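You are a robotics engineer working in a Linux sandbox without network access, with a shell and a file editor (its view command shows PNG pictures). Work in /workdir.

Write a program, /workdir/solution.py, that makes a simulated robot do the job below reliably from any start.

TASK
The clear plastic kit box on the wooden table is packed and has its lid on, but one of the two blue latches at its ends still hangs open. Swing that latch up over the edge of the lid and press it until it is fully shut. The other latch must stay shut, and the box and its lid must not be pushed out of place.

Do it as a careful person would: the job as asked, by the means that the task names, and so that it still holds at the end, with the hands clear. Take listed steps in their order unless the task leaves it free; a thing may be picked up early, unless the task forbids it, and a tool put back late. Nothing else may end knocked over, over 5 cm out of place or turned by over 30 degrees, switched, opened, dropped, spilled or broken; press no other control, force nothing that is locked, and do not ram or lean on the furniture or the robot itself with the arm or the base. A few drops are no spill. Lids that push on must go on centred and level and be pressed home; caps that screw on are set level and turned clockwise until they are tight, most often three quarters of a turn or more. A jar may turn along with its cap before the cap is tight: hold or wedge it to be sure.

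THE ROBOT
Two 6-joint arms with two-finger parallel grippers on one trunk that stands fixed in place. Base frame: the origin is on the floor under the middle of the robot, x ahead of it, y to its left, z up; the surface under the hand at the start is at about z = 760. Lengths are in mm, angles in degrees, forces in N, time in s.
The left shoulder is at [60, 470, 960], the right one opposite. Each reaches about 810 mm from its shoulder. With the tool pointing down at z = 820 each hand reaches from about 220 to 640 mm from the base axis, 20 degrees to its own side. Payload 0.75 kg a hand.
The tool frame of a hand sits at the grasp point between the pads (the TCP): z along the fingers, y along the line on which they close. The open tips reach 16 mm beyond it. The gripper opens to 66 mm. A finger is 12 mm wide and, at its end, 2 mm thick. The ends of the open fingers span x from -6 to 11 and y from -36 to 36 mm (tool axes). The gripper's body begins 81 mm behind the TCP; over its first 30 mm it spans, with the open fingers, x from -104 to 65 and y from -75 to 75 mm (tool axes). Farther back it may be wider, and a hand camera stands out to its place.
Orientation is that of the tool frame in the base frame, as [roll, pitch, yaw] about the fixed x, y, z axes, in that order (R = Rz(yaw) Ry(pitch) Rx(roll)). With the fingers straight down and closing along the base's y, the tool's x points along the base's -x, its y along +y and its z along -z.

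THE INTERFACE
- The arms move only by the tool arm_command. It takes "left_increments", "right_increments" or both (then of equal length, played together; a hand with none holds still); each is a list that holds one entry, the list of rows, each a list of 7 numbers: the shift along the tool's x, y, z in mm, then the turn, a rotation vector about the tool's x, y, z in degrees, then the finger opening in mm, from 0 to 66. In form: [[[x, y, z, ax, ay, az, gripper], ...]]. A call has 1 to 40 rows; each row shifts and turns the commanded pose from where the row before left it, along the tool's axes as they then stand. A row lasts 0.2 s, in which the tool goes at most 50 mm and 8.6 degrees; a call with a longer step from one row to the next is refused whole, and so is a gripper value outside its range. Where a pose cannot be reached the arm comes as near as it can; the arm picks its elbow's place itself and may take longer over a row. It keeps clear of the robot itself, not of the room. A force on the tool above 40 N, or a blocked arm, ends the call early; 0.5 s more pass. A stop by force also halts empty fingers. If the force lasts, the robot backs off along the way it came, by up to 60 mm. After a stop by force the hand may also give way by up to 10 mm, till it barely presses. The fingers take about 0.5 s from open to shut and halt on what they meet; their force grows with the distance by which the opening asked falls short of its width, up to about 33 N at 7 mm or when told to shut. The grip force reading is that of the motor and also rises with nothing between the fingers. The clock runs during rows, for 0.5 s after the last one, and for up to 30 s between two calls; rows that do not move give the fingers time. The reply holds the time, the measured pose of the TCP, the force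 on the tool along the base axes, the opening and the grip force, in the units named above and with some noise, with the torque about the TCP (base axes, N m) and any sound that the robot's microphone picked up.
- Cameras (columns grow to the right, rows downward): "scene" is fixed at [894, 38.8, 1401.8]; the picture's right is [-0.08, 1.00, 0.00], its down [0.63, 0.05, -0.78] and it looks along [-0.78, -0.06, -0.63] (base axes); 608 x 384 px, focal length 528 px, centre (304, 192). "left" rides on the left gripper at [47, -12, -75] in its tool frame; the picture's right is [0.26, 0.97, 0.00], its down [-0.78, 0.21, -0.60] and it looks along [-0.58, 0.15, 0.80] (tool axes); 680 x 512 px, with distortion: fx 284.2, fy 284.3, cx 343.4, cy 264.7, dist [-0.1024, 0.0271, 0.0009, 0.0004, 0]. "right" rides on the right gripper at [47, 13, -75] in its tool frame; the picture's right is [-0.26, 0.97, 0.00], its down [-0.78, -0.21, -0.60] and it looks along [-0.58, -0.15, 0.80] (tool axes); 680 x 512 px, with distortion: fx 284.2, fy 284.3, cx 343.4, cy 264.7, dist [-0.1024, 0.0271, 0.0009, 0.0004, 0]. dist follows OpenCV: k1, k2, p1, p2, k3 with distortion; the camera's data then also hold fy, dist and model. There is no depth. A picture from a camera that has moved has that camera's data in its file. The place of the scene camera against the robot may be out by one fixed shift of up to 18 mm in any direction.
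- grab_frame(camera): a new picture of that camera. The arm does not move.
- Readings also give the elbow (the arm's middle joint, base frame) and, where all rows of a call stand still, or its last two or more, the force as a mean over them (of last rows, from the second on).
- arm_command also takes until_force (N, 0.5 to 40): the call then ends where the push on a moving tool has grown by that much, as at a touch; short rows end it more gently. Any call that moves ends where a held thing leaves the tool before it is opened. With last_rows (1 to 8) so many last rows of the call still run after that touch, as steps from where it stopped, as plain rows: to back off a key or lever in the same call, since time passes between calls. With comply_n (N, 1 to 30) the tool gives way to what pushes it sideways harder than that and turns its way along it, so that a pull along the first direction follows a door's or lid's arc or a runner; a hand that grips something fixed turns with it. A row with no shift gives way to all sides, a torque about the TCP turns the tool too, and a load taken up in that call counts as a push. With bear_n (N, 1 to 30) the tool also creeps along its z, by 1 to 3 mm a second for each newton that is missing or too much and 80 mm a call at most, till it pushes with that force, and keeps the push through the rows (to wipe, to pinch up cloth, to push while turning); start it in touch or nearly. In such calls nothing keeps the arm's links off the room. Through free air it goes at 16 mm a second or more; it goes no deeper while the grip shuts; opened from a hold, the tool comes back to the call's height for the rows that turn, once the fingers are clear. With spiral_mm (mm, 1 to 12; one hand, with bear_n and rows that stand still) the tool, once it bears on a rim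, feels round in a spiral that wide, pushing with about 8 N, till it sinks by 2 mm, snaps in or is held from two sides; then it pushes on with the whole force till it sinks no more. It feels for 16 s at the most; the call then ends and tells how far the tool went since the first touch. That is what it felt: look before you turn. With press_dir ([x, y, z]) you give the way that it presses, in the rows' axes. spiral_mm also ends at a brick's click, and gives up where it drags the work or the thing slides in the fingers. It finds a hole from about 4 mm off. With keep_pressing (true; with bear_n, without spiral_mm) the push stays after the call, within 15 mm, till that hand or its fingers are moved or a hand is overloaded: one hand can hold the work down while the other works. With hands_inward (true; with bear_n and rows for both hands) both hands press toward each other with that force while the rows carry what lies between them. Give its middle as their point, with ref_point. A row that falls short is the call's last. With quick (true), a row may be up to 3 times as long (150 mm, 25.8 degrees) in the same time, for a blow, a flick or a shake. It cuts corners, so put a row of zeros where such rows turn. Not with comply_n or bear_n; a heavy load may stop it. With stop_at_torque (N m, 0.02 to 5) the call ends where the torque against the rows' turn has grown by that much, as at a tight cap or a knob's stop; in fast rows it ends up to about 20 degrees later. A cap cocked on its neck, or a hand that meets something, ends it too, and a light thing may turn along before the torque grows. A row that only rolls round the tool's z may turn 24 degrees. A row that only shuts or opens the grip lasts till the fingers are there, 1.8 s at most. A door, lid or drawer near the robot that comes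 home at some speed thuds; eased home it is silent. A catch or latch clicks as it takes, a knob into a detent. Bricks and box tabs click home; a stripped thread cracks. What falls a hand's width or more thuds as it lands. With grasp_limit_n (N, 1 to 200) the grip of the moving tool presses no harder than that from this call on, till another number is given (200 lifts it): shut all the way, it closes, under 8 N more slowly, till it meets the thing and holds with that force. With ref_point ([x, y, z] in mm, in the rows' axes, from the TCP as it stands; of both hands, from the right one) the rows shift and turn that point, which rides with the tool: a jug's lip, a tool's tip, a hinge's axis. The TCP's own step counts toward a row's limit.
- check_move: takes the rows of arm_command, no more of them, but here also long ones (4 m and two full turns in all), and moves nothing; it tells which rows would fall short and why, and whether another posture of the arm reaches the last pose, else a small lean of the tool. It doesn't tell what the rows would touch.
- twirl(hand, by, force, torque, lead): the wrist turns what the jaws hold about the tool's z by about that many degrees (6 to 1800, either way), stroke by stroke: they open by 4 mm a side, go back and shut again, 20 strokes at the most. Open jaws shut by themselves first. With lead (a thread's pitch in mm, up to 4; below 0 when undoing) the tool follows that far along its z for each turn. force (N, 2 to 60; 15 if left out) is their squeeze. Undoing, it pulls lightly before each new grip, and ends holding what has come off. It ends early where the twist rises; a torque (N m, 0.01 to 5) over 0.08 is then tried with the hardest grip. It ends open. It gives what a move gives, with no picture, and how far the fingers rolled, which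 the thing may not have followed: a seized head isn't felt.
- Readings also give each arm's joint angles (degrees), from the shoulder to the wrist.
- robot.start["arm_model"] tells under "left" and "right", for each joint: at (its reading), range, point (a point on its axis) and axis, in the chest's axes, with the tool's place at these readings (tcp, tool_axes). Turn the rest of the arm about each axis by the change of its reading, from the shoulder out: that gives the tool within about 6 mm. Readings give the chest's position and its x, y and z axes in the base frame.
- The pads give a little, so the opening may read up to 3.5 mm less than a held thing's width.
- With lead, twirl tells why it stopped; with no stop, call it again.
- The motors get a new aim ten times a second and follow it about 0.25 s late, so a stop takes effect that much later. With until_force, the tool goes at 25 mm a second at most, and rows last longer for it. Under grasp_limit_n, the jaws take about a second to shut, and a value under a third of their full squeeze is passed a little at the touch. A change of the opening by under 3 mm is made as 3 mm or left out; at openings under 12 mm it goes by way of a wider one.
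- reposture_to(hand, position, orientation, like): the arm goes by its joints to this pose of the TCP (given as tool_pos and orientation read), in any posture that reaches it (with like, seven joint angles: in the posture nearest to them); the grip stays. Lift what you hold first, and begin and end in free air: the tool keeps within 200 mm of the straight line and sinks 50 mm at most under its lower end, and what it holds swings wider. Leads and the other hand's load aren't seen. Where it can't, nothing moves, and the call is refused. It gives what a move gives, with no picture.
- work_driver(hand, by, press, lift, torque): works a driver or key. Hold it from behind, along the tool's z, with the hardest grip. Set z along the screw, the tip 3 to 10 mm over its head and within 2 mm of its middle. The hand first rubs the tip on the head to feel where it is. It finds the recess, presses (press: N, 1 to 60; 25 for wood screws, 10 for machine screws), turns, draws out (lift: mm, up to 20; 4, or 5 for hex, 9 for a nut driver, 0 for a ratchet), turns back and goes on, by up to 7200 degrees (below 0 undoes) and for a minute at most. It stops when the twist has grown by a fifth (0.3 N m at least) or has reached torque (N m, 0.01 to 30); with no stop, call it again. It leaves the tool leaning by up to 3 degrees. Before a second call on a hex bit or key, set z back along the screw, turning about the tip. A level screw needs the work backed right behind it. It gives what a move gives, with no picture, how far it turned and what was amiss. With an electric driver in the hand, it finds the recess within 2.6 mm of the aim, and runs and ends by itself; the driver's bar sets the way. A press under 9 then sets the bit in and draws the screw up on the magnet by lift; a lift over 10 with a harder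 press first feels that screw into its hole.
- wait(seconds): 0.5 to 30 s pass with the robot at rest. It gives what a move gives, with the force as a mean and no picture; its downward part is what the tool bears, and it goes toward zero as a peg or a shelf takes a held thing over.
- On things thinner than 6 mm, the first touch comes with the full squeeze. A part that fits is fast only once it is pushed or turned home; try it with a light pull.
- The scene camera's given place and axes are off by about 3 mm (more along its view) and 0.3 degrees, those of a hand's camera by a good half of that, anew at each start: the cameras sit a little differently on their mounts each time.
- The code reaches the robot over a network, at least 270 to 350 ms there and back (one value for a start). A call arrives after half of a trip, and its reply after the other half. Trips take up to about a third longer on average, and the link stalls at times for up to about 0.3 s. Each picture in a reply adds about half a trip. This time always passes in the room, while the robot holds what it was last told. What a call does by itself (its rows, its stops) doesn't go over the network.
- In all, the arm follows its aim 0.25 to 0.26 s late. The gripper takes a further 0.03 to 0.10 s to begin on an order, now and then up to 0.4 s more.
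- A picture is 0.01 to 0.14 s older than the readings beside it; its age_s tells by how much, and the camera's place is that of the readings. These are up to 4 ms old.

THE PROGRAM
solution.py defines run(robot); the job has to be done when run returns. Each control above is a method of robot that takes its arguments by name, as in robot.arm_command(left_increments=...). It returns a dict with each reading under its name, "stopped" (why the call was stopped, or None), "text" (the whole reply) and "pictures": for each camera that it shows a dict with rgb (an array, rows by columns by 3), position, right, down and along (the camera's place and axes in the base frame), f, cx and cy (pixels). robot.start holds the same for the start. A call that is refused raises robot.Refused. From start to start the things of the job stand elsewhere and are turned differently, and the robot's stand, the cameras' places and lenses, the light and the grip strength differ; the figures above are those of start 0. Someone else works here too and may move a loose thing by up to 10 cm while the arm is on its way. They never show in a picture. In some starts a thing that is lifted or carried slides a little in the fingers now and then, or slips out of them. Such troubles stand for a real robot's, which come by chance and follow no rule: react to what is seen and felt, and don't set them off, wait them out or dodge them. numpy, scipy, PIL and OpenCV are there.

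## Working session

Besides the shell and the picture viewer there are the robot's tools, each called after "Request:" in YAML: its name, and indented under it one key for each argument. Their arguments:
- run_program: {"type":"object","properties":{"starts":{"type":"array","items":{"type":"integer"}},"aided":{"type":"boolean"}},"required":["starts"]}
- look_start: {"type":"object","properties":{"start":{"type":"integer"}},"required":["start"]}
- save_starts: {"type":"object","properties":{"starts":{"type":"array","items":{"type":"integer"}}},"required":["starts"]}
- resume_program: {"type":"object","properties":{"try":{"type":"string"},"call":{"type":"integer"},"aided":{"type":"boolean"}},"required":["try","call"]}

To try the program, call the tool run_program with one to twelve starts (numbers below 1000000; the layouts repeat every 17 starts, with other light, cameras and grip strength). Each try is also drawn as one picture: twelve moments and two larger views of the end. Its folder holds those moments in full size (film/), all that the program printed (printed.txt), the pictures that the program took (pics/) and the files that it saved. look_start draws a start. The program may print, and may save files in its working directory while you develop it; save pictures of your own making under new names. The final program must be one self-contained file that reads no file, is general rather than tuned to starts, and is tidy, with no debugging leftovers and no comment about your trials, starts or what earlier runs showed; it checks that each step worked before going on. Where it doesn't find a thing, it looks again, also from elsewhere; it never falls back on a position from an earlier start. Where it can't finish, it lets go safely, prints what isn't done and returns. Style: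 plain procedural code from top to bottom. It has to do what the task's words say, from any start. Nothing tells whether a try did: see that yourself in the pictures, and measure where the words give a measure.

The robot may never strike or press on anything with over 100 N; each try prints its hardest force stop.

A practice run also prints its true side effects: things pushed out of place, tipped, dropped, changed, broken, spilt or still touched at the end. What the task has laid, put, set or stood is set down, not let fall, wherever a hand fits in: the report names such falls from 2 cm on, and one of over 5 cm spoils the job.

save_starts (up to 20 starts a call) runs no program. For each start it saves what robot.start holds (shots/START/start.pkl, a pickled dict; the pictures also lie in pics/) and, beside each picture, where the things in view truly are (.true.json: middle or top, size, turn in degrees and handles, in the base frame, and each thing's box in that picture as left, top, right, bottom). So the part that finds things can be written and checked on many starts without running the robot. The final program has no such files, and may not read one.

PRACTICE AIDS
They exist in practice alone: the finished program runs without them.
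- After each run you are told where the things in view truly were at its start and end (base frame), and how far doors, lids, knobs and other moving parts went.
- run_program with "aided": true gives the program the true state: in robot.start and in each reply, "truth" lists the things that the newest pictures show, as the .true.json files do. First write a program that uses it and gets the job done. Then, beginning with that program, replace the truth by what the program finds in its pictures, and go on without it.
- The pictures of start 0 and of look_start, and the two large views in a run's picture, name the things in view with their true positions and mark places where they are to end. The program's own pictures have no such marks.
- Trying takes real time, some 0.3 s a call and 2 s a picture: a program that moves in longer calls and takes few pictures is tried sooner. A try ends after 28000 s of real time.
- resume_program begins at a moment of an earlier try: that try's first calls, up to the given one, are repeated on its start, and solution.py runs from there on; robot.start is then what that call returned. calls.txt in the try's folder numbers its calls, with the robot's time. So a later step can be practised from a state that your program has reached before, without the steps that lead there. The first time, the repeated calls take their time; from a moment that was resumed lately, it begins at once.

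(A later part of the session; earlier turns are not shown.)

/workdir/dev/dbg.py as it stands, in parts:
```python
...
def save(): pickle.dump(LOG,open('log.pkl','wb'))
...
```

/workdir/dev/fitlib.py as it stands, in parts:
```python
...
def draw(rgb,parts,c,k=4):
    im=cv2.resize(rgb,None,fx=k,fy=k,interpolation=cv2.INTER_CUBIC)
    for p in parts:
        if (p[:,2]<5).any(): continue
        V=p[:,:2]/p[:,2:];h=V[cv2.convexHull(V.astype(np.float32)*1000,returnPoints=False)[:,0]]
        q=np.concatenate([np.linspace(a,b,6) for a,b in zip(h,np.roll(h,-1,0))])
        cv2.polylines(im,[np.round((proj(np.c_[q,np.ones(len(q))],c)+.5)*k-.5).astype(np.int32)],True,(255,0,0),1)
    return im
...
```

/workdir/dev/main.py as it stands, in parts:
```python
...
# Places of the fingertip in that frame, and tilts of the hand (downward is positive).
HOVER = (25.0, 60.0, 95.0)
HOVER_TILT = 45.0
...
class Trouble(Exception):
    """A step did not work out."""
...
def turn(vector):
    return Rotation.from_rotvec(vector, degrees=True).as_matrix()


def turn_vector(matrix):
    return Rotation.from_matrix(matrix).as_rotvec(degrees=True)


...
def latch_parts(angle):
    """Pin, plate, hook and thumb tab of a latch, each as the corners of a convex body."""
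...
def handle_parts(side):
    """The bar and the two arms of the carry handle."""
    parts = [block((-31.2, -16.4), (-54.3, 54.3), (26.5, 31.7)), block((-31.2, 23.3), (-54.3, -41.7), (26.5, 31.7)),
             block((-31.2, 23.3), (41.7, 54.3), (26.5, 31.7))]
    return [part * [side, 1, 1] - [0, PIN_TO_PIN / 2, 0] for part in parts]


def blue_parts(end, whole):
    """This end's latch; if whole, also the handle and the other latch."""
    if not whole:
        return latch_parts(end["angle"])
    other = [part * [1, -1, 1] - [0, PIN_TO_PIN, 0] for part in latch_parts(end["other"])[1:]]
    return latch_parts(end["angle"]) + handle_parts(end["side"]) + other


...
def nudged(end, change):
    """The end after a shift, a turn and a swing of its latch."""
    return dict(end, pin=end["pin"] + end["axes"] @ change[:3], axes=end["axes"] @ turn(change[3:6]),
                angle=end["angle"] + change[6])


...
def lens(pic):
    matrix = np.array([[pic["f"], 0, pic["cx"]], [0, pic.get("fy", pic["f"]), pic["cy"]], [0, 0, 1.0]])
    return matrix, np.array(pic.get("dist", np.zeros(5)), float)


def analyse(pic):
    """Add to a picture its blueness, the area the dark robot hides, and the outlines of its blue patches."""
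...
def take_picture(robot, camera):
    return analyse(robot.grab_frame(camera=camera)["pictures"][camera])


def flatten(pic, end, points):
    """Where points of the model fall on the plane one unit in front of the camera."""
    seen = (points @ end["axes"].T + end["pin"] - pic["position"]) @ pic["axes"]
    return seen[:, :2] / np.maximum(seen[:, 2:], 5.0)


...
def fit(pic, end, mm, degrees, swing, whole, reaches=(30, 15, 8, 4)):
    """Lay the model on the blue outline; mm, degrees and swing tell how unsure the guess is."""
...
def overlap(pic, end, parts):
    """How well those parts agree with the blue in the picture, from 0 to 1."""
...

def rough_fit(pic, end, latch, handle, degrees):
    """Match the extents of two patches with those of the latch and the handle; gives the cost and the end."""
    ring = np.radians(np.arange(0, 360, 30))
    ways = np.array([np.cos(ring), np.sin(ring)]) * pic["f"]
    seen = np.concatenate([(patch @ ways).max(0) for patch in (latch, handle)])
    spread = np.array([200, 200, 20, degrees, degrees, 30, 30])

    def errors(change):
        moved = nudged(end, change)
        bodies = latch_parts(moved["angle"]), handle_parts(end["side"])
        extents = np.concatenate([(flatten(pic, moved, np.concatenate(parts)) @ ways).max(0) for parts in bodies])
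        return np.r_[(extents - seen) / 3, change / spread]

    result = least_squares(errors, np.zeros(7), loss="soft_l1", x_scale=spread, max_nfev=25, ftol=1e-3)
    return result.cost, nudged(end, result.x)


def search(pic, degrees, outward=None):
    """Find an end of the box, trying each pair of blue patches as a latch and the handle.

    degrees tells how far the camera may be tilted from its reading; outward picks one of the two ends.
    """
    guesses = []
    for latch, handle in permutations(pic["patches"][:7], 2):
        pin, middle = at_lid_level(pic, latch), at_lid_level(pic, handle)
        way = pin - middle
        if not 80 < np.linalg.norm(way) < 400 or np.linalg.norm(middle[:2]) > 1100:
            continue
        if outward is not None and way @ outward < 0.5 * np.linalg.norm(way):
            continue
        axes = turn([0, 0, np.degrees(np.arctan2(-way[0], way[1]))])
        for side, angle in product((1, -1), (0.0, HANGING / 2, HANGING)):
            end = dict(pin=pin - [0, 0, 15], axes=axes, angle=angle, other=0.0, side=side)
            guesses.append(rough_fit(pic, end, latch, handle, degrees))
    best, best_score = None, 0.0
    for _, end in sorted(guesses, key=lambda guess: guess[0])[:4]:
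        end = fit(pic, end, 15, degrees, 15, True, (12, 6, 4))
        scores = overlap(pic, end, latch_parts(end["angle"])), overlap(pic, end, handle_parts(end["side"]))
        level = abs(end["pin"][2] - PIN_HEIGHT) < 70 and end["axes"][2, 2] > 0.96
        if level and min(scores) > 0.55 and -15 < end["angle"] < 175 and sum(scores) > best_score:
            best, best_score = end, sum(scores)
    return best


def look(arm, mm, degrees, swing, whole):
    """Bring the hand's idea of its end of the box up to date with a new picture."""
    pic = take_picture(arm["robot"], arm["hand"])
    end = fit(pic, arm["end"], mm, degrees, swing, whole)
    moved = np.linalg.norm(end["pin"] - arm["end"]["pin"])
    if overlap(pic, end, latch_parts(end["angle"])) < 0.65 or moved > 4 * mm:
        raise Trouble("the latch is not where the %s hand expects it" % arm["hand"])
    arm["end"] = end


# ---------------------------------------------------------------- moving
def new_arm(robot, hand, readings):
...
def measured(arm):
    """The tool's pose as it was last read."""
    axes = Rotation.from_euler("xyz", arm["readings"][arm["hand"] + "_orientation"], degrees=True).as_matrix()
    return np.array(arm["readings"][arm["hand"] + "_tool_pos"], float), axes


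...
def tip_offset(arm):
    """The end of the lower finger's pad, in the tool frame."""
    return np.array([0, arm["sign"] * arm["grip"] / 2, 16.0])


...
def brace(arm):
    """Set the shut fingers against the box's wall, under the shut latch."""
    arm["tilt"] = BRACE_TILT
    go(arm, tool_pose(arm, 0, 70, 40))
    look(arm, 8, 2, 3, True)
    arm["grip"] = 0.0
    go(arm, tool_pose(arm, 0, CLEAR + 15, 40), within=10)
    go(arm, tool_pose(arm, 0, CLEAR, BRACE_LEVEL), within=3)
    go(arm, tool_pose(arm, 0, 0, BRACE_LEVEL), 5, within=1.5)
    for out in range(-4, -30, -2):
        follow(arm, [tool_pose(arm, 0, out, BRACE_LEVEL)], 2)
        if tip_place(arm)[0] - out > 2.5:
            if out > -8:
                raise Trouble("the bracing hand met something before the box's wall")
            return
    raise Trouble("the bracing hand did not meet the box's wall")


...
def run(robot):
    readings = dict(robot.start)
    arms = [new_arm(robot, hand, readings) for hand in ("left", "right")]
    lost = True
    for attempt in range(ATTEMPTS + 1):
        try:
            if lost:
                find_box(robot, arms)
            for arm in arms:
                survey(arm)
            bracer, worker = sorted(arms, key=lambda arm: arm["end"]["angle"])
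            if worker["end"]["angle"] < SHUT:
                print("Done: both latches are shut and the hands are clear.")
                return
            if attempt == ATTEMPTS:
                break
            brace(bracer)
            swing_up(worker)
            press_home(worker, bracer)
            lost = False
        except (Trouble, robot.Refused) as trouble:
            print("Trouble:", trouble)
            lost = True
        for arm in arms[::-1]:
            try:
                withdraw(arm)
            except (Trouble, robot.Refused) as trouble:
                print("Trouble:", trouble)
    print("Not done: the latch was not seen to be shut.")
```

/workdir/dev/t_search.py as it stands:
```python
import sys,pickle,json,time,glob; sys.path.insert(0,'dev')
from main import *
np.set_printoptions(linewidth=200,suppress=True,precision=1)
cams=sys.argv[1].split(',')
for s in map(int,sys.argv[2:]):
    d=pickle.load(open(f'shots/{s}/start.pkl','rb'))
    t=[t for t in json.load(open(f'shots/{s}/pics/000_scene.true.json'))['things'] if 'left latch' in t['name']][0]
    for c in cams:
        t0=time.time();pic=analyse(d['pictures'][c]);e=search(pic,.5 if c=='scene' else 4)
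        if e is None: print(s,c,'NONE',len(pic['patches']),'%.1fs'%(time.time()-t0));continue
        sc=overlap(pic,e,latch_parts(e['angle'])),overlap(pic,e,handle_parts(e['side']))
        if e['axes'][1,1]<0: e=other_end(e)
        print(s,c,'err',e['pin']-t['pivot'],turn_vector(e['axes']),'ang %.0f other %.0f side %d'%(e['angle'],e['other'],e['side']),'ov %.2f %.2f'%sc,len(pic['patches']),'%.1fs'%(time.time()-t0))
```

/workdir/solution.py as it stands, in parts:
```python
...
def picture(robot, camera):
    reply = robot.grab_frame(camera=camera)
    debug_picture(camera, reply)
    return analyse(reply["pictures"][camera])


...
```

View /tmp/m.png

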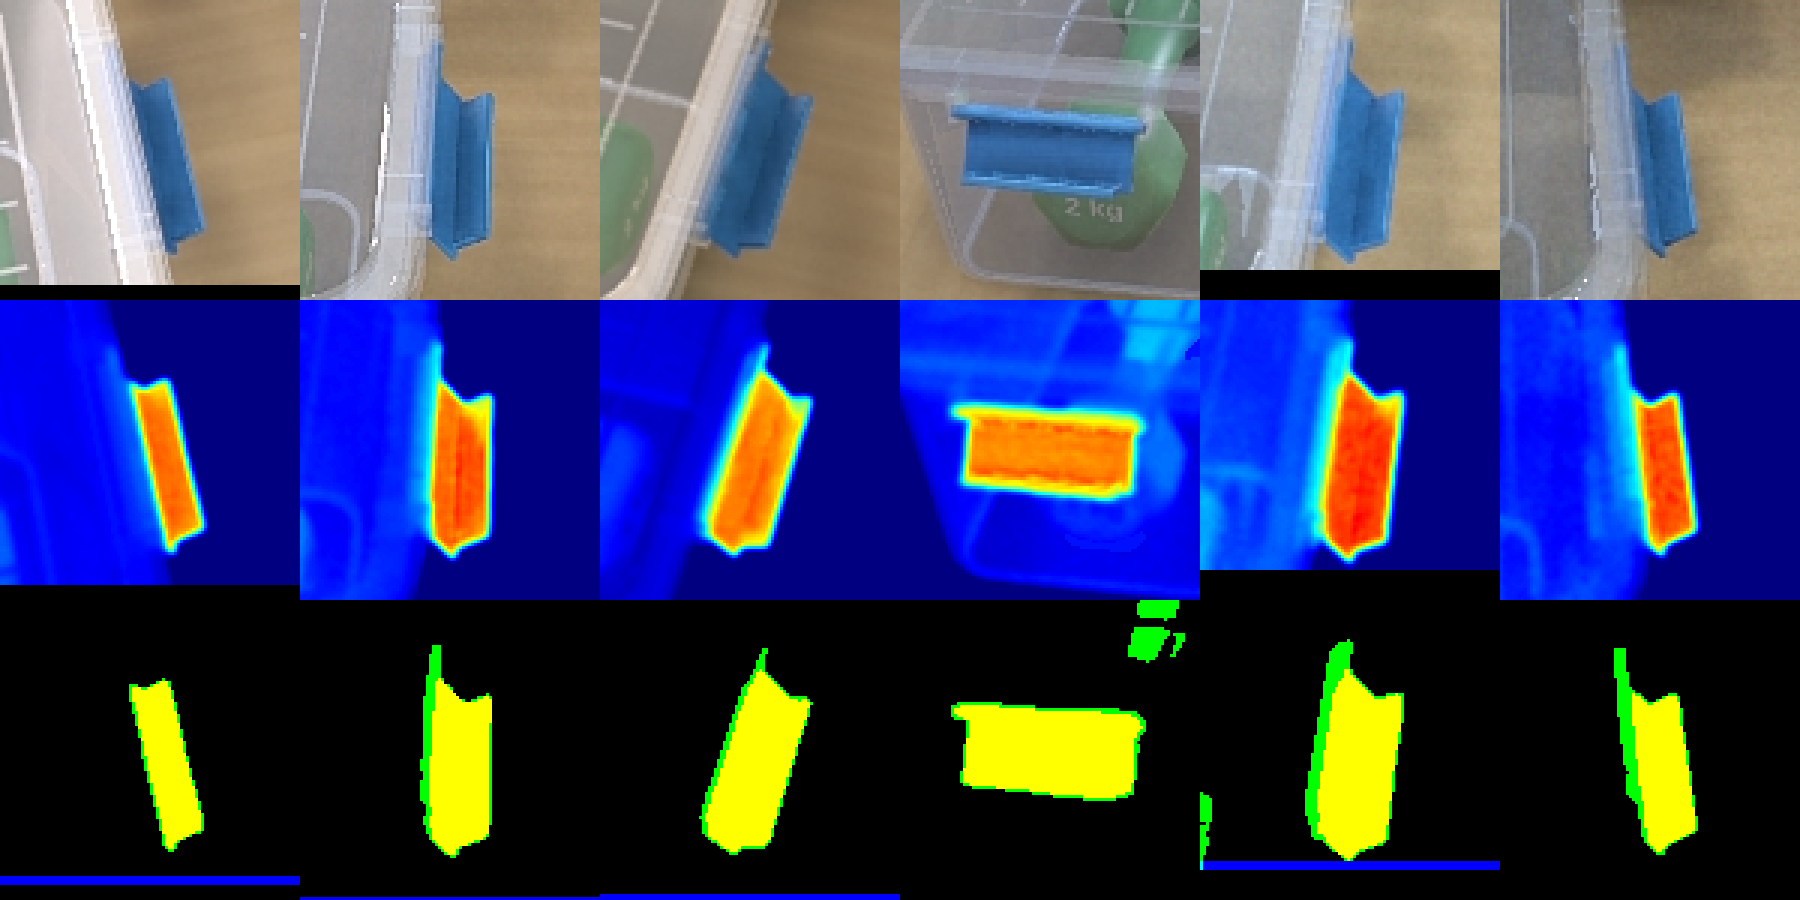

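```bash
cd /workdir && python3 - <<'EOF'
s=open('dev/main.py').read()
s=s.replace('''    best, best_score = None, 0.0
''','''    best, best_score = None, 1.15
''').replace("min(scores) > 0.55","min(scores) > 0.4")
open('dev/main.py','w').write(s)
EOF
cat > dev/wrap.py <<'EOF'


# ======== development wrapper
import pickle
np.set_printoptions(linewidth=200,suppress=True,precision=1)
LOG=[];TR={};LAST={}
class Spy:
    def __init__(s,r): s.r=r;s.start=r.start;s.Refused=r.Refused;s.note(r.start)
    def note(s,r):
        for t in r.get('truth',[]) or []: TR[t['name']]=t
    def grab_frame(s,**k):
        r=s.r.grab_frame(**k);s.note(r);LAST['pic']=(k['camera'],r);return r
    def arm_command(s,**k):
        r=s.r.arm_command(**k);s.note(r)
        extra=[l for l in r['text'].split('\n') if not l.startswith(('left','right','chest','t:','stops so'))]
        if extra: print('   >>',extra)
        return r
    def __getattr__(s,n): return getattr(s.r,n)
def rep(tag,arm,pic=False):
    e=arm['end'];t=TR.get('table box %s latch'%arm['hand'],{});r=arm['readings'];h=arm['hand']
    p,A=measured(arm);tip=(p+A@tip_offset(arm)-e['pin'])@e['axes'];ov=''
    if pic:
        c,rr=LAST['pic'];P=analyse(rr['pictures'][c]);ov='ov %.2f %.2f'%(overlap(P,e,latch_parts(e['angle'])),overlap(P,e,handle_parts(e['side'])))
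        LOG.append((tag,h,dict(e),rr['pictures'][c],t.get('now')))
    print('%5.1f'%r['t'],h[0].upper(),tag.ljust(7),'tip',tip,'pin',e['pin'],turn_vector(e['axes'] if h=='left' else e['axes']@turn([0,0,180])),'ang %.0f'%e['angle'],ov,'| true',t.get('now'),t.get('pivot'),'F',np.round(r[h+'_contact_force']))
def wrap(name,pic,tagf=None):
    f=globals()[name]
    def g(arm,*a,**k):
        try: return f(arm,*a,**k)
        finally: rep(tagf(a) if tagf else name,arm,pic)
    globals()[name]=g
wrap('survey',True);wrap('look',True);wrap('brace',False);wrap('push',False,lambda a:'push%.0f'%a[1])
_run=run
def run(robot):
    try: _run(Spy(robot))
    finally: pickle.dump(LOG,open('log.pkl','wb'))
EOF
cat dev/main.py dev/wrap.py > solution.py; python3 dev/t_search.py scene 12 29 36
```

```text
12 scene err [ 8.5 -3.9 -0.9] [ 0.3 -0.  -0. ] ang 154 other 0 side 1 ov 0.49 0.91 3 1.0s
29 scene err [-8.2  8.5 -2.6] [ 0.3 -0.  -0.2] ang 148 other 0 side 1 ov 0.56 0.89 4 1.2s
36 scene err [ 5.9 -5.   1.8] [ 0.4 -0.   0.1] ang 152 other 0 side 1 ov 0.59 0.91 3 1.0s
```

Request:
run_program:
  starts: [4]
  aided: true

```text
start 4: the program ran to its end; ended at 88 s after 50 calls; force stops 0; side effects: none; picture: runs/008_start4/film.png
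truly, at the start (base frame, mm): table box left latch middle [470.0, 23.0, 879.0], turned to 148.0 degrees (shut 0.0, open 150.0); table box carry handle middle [457.0, -150.0, 927.0], turned to -0.0 degrees (shut 0.0, open 92.0); box lid middle [470.0, -150.0, 916.0], turned -90.0 degrees; storage box middle [470.0, -150.0, 840.0], turned -90.0 degrees; hand weight middle [470.0, -150.0, 798.0], turned -90.0 degrees; table box right latch middle [470.0, -320.0, 918.0], turned to -0.0 degrees (shut 0.0, open 150.0)
truly, at the end (base frame, mm): table box left latch middle [470.0, 21.0, 918.0], turned to -0.0 degrees (shut 0.0, open 150.0); table box right latch middle [471.0, -319.0, 918.0], turned to -0.0 degrees (shut 0.0, open 150.0); table box carry handle middle [457.0, -149.0, 927.0], turned to -0.0 degrees (shut 0.0, open 92.0); box lid middle [471.0, -149.0, 916.0], turned -90.0 degrees; storage box middle [471.0, -149.0, 840.0], turned -90.0 degrees; hand weight middle [471.0, -149.0, 798.0], turned -90.0 degrees
truly, parts that move: table box left latch turns from 0 (shut) to 150 (open) degrees: 148 at the start, -0 to 148.1 on the way, -0 at the end; table box carry handle turns from 0 (shut) to 92 (open) degrees: -0 at the start, -0 to -0 on the way, -0 at the end; table box right latch turns from 0 (shut) to 150 (open) degrees: -0 at the start, -0 to -0 on the way, -0 at the end
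  10.   8.]
 52.6 L look    tip [-3.6 14.7 16.1] pin [473.   17.3 892.6] [-1.9 -2.7  0.4] ang 22 ov 0.94 0.11 | true 25.5 [470.0, 17.0, 898.0] F [ 14.  -6. -12.]
 54.4 R push3   tip [ -0.9 -12.  -43.5] pin [ 492.7 -327.   923.1] [ 3.5 -2.6 -4.6] ang -3  | true -0.0 [471.0, -315.0, 898.0] F [ 0. -3. -3.]
 55.8 L push4   tip [-3.8 13.7 17.8] pin [473.   17.3 892.6] [-1.9 -2.7  0.4] ang 22  | true 21.9 [470.0, 17.0, 898.0] F [-10.   8.   0.]
 57.1 R push3   tip [ -0.9 -12.  -43.5] pin [ 492.7 -327.   923.1] [ 3.5 -2.6 -4.6] ang -3  | true -0.0 [471.0, -315.0, 898.0] F [-0. -4. -3.]
 58.4 L push6   tip [-3.6 13.1 18.1] pin [473.   17.3 892.6] [-1.9 -2.7  0.4] ang 22  | true 19.8 [470.0, 17.0, 898.0] F [-12.  13.  -1.]
 59.7 R push4   tip [ -0.9 -11.9 -43.4] pin [ 492.7 -327.   923.1] [ 3.5 -2.6 -4.6] ang -3  | true -0.0 [471.0, -315.0, 898.0] F [ 4. -5. -3.]
 60.9 L push8   tip [-3.5 12.8 18.3] pin [473.   17.3 892.6] [-1.9 -2.7  0.4] ang 22  | true 18.9 [470.0, 17.0, 898.0] F [-1.  9. -4.]
 62.2 R push6   tip [ -0.8 -11.9 -43.4] pin [ 492.7 -327.   923.1] [ 3.5 -2.6 -4.6] ang -3  | true -0.0 [471.0, -315.0, 898.0] F [-5. -5. -2.]
   >> ['heard: click']
 63.5 L push10  tip [-6.1  6.9 20.6] pin [473.   17.3 892.6] [-1.9 -2.7  0.4] ang 22  | true -0.0 [470.0, 17.0, 898.0] F [-6.  8. -3.]
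 64.8 L push5   tip [-6.   6.8 20.6] pin [473.   17.3 892.6] [-1.9 -2.7  0.4] ang 22  | true -0.0 [470.0, 17.0, 898.0] F [ 2.  5. -3.]
 66.1 R push5   tip [ -0.8 -11.9 -43.3] pin [ 492.7 -327.   923.1] [ 3.5 -2.6 -4.6] ang -3  | true -0.0 [471.0, -315.0, 898.0] F [-1. -4. -2.]
 67.3 L push2   tip [-6.   6.8 20.7] pin [473.   17.3 892.6] [-1.9 -2.7  0.4] ang 22  | true -0.0 [470.0, 17.0, 898.0] F [-11.  10.   1.]
 68.6 R push2   tip [ -0.8 -11.8 -43.3] pin [ 492.7 -327.   923.1] [ 3.5 -2.6 -4.6] ang -3  | true -0.0 [471.0, -315.0, 898.0] F [ 2. -4. -5.]
 69.9 L push0   tip [-6.   6.8 20.7] pin [473.   17.3 892.6] [-1.9 -2.7  0.4] ang 22  | true -0.0 [470.0, 17.0, 898.0] F [-7.  5.  2.]
 71.1 R push0   tip [ -0.9 -11.7 -43.3] pin [ 492.7 -327.   923.1] [ 3.5 -2.6 -4.6] ang -3  | true -0.0 [471.0, -315.0, 898.0] F [-1. -0. -2.]
 82.8 R survey  tip [ 19.5  77.5 104.6] pin [ 488.2 -310.2  919.4] [ 4.9 -3.9 -2.4] ang -2 ov 0.93 0.94 | true -0.0 [471.0, -315.0, 898.0] F [ 3. -2. -6.]
 87.1 L survey  tip [-29.4  63.   88.5] pin [477.6  18.9 897.5] [ 0.4 -3.6 -1. ] ang 0 ov 0.95 0.82 | true -0.0 [470.0, 17.0, 898.0] F [-12.   9.  -2.]
Done: both latches are shut and the hands are clear.
```

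```bash
cd /workdir && head -14 runs/008_start4/printed.txt | cut -c1-200
```

```text
  5.1 R survey  tip [33.2 73.7 84.7] pin [ 485.4 -311.5  917.4] [ 5.3 -3.1 -2.5] ang -2 ov 0.94 0.95 | true -0.0 [470.0, -316.0, 898.0] F [-13.   3.  -4.]
  8.8 L survey  tip [-34.   45.2  99.4] pin [478.9  14.9 895.8] [-0.2 -3.3 -1.3] ang 144 ov 0.93 0.85 | true 148.0 [470.0, 16.0, 898.0] F [-13.   9.  -2.]
 12.4 R look    tip [ 6.9 54.8 32.6] pin [ 492.7 -327.   923.1] [ 3.5 -2.6 -4.6] ang -3 ov 0.69 0.31 | true -0.0 [470.0, -316.0, 898.0] F [-12.   4.   3.]
 30.6 R brace   tip [ -0.1 -10.7 -44.5] pin [ 492.7 -327.   923.1] [ 3.5 -2.6 -4.6] ang -3  | true -0.0 [470.0, -316.0, 898.0] F [ 6. -8. -7.]
 33.7 L look    tip [14.3 64.9 55.8] pin [476.7  18.  892.1] [-2.  -2.3  0.2] ang 144 ov 0.97 0.39 | true 148.0 [470.0, 16.0, 898.0] F [-14.   5.   6.]
 37.8 L look    tip [  4.7  47.6 -39.8] pin [471.7  15.4 892. ] [-2.  -2.6  0.3] ang 144 ov 0.76 0.00 | true 148.1 [470.0, 17.0, 898.0] F [ 0. -1.  5.]
 41.7 L look    tip [  0.6  -6.9 -40.9] pin [470.2  16.3 892.8] [-1.9 -2.9  0.4] ang 143 ov 0.85 0.24 | true 148.1 [470.0, 17.0, 898.0] F [-13.  10.   8.]
 52.6 L look    tip [-3.6 14.7 16.1] pin [473.   17.3 892.6] [-1.9 -2.7  0.4] ang 22 ov 0.94 0.11 | true 25.5 [470.0, 17.0, 898.0] F [ 14.  -6. -12.]
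 54.4 R push3   tip [ -0.9 -12.  -43.5] pin [ 492.7 -327.   923.1] [ 3.5 -2.6 -4.6] ang -3  | true -0.0 [471.0, -315.0, 898.0] F [ 0. -3. -3.]
 55.8 L push4   tip [-3.8 13.7 17.8] pin [473.   17.3 892.6] [-1.9 -2.7  0.4] ang 22  | true 21.9 [470.0, 17.0, 898.0] F [-10.   8.   0.]
 57.1 R push3   tip [ -0.9 -12.  -43.5] pin [ 492.7 -327.   923.1] [ 3.5 -2.6 -4.6] ang -3  | true -0.0 [471.0, -315.0, 898.0] F [-0. -4. -3.]
 58.4 L push6   tip [-3.6 13.1 18.1] pin [473.   17.3 892.6] [-1.9 -2.7  0.4] ang 22  | true 19.8 [470.0, 17.0, 898.0] F [-12.  13.  -1.]
 59.7 R push4   tip [ -0.9 -11.9 -43.4] pin [ 492.7 -327.   923.1] [ 3.5 -2.6 -4.6] ang -3  | true -0.0 [471.0, -315.0, 898.0] F [ 4. -5. -3.]
 60.9 L push8   tip [-3.5 12.8 18.3] pin [473.   17.3 892.6] [-1.9 -2.7  0.4] ang 22  | true 18.9 [470.0, 17.0, 898.0] F [-1.  9. -4.]
```

View /workdir/runs/008_start4/film.png

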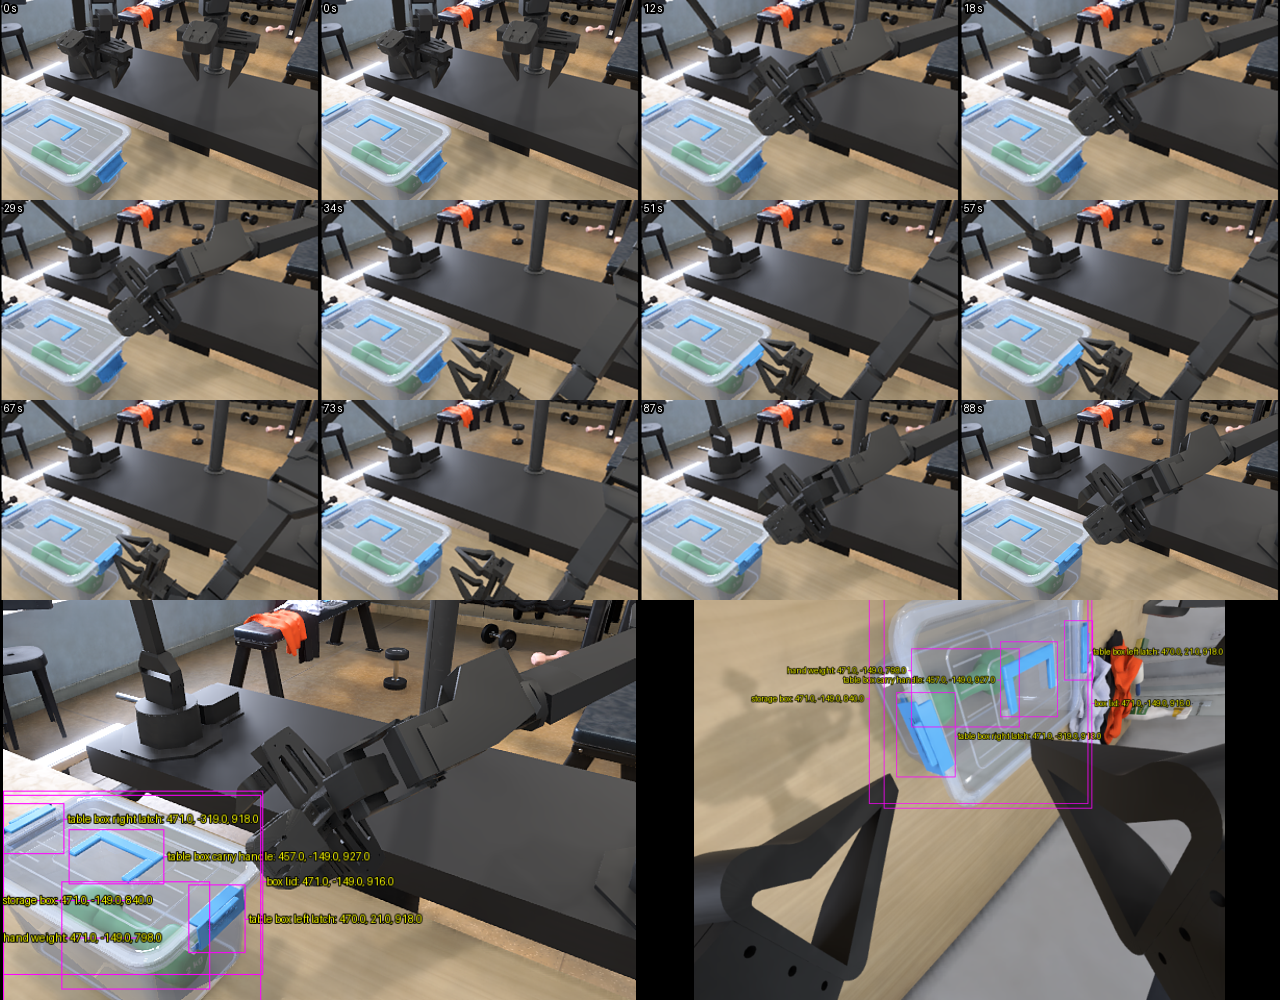

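```bash
cd /workdir && cat > dev/ov.py <<'EOF'
import sys,pickle; sys.path.insert(0,'dev')
from main import *
from fitlib import draw
from PIL import Image,ImageDraw
def tile(tag,h,e,p,now,w=470):
    pic=analyse(p);cp=[(q@e['axes'].T+e['pin']-pic['position'])@pic['axes'] for q in blue_parts(e,True)]
    rgb=p['rgb'].copy();im=draw(rgb,cp,pic,2)
    E=cv2.projectPoints(np.c_[pic['edge'],np.ones(len(pic['edge']))],np.zeros(3),np.zeros(3),*lens(pic))[0][:,0] if len(pic['edge']) else []
    for u in E: cv2.circle(im,tuple(int(x) for x in (u+.5)*2),1,(255,255,0),-1)
    I=Image.fromarray(im).crop((260,0,1160,760)).resize((w,int(w*760/900)),Image.LANCZOS)
    ImageDraw.Draw(I).text((3,3),f"{tag} {h} ang {e['angle']:.0f} true {now}",fill=(255,0,255));return I
if __name__=='__main__':
    T=[]
    for a in sys.argv[1:]:
        run,_,sel=a.partition(':');L=pickle.load(open(f'runs/{run}/log.pkl','rb'))
        T+=[tile(f'{run} #{i} '+L[i][0],*L[i][1:]) for i in (map(int,sel.split(',')) if sel else range(len(L)))]
    c=4;w,h=T[0].size;W=Image.new('RGB',(c*w,h*((len(T)+c-1)//c)))
    for k,i in enumerate(T): W.paste(i,(k%c*w,k//c*h))
    W.save('/tmp/ov.png')
EOF
python3 dev/ov.py 008_start4:0,1,2,3,4,5,6,8
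```

```text
(no output)
```

View /tmp/ov.png

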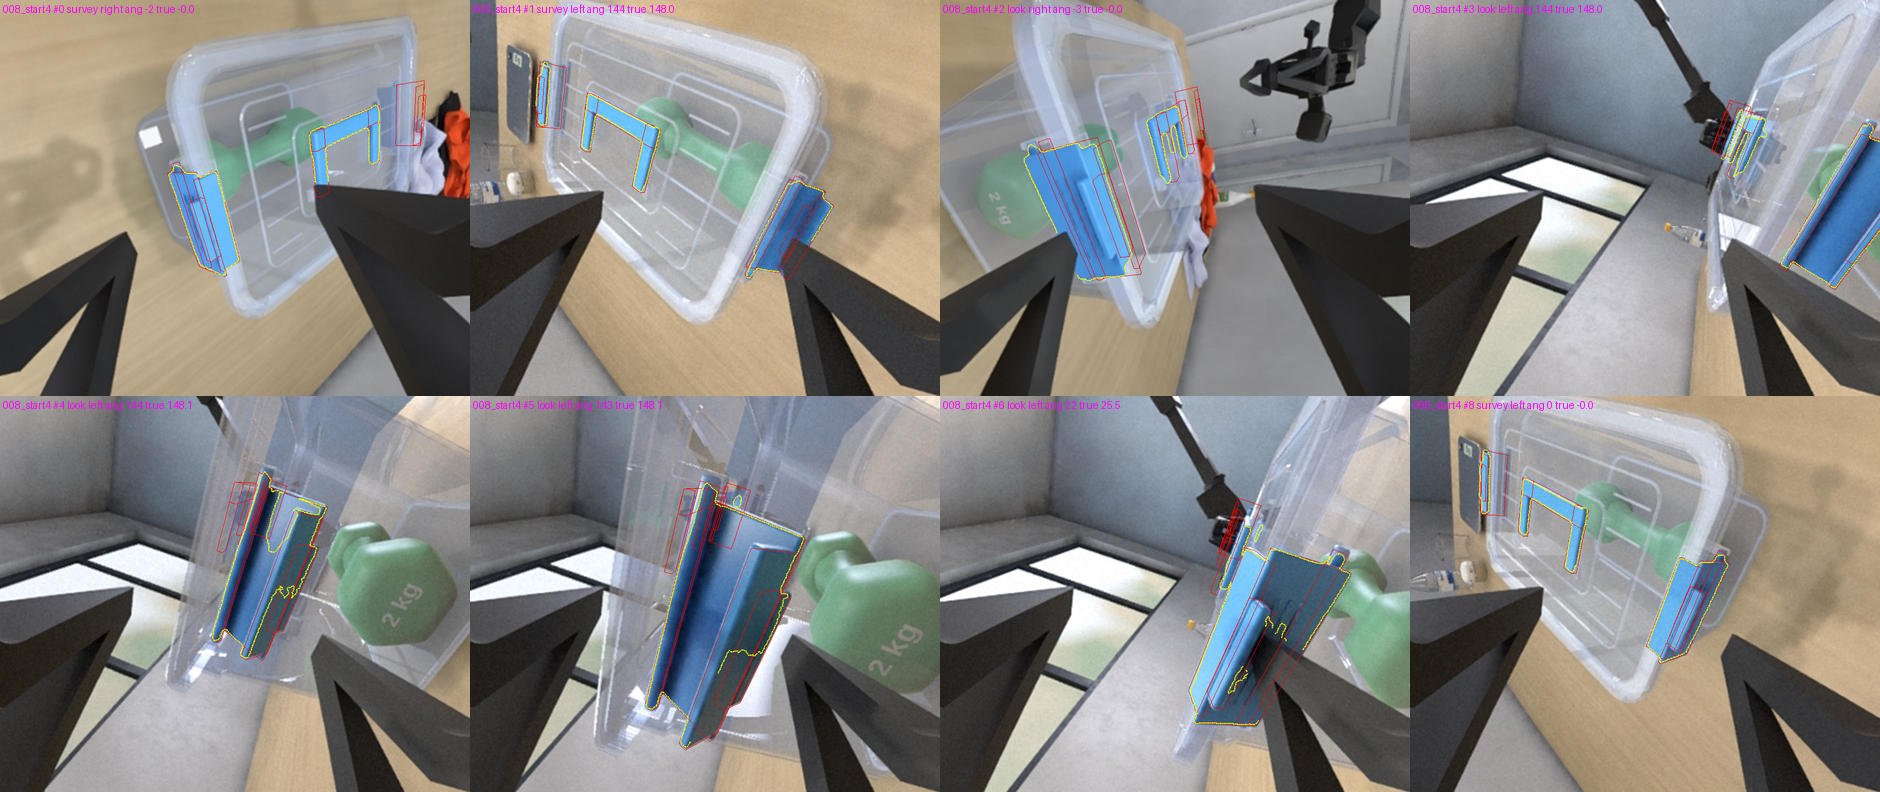

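```bash
cd /workdir && python3 - <<'EOF'
s=open('dev/main.py').read()
a=s.index('def rough_fit');b=s.index('def search')
s=s[:a]+'''def rough_fit(pic, end, patches, spread):
    """Match the extents of a patch to the latch, and of a second one to the handle; gives a cost and the end."""
    ring = np.radians(np.arange(0, 360, 30))
    ways = np.array([np.cos(ring), np.sin(ring)]) * pic["f"]
    seen = np.array([(patch @ ways).max(0) for patch in patches])

    def errors(change):
        moved = nudged(end, change)
        bodies = [latch_parts(moved["angle"]), handle_parts(end["side"])][:len(patches)]
        extents = np.array([(flatten(pic, moved, np.concatenate(parts)) @ ways).max(0) for parts in bodies])
        return np.r_[(extents - seen).ravel() / 3, change / spread]

    result = least_squares(errors, np.zeros(7), loss="soft_l1", x_scale=spread, max_nfev=25, ftol=1e-3)
    return result.cost, nudged(end, result.x)


'''+s[b:]
s=s.replace("guesses.append(rough_fit(pic, end, latch, handle, degrees))","guesses.append(rough_fit(pic, end, [latch, handle], [200, 200, 20, degrees, degrees, 30, 30]))")
a=s.index('def look');b=s.index('# ---------------------------------------------------------------- moving')
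s=s[:a]+'''def refit(pic, end, mm, degrees, swing, whole):
    """The best fit near a known end, begun both from there and from the likeliest patch; gives its overlap too."""
    guesses = [rough_fit(pic, end, [patch], [mm] * 3 + [0.1] * 3 + [swing]) for patch in pic["patches"][:3]]
    guesses = [end] + [guess for _, guess in sorted(guesses, key=lambda guess: guess[0])[:1]]
    fits = [fit(pic, guess, mm, degrees, swing, whole) for guess in guesses]
    scores = [overlap(pic, found, blue_parts(found, whole)) for found in fits]
    return fits[np.argmax(scores)]


def look(arm, mm, degrees, swing, whole):
    """Bring the hand's idea of its end of the box up to date with a new picture."""
    pic = take_picture(arm["robot"], arm["hand"])
    end = refit(pic, arm["end"], mm, degrees, swing, whole)
    moved = np.linalg.norm(end["pin"] - arm["end"]["pin"])
    if overlap(pic, end, latch_parts(end["angle"])) < 0.6 or moved > 4 * mm:
        raise Trouble("the latch is not where the %s hand expects it" % arm["hand"])
    arm["end"] = end


'''+s[b:]
s=s.replace("look(arm, 8, 2, 3, True)","look(arm, 10, 3, 3, True)")
s=s.replace('''            bracer, worker = sorted(arms, key=lambda arm: arm["end"]["angle"])
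''','''            bracer, worker = sorted(arms, key=lambda arm: arm["end"]["angle"])
            bracer["end"]["other"] = worker["end"]["angle"]
''')
s=s.replace("HOVER = (25.0, 60.0, 95.0)","HOVER = (15.0, 70.0, 95.0)")
open('dev/main.py','w').write(s)
EOF
cat > /tmp/t.py <<'EOF'
import sys,pickle; sys.path.insert(0,'dev')
from main import *
np.set_printoptions(linewidth=200,suppress=True,precision=1)
L=pickle.load(open('runs/008_start4/log.pkl','rb'))
pic=analyse(L[2][3]);e=refit(pic,dict(L[0][2],other=148),10,3,3,True)
print(e['pin'],turn_vector(e['axes']@turn([0,0,180])),e['angle'],overlap(pic,e,latch_parts(e['angle'])),overlap(pic,e,handle_parts(e['side'])))
EOF
python3 /tmp/t.py; cat dev/main.py dev/wrap.py > solution.py
```

```text
[ 493.1 -327.6  914.6] [ 3.7 -3.4 -5.3] -3.1484798168719235 0.9615290669272105 0.8311772315653299
```

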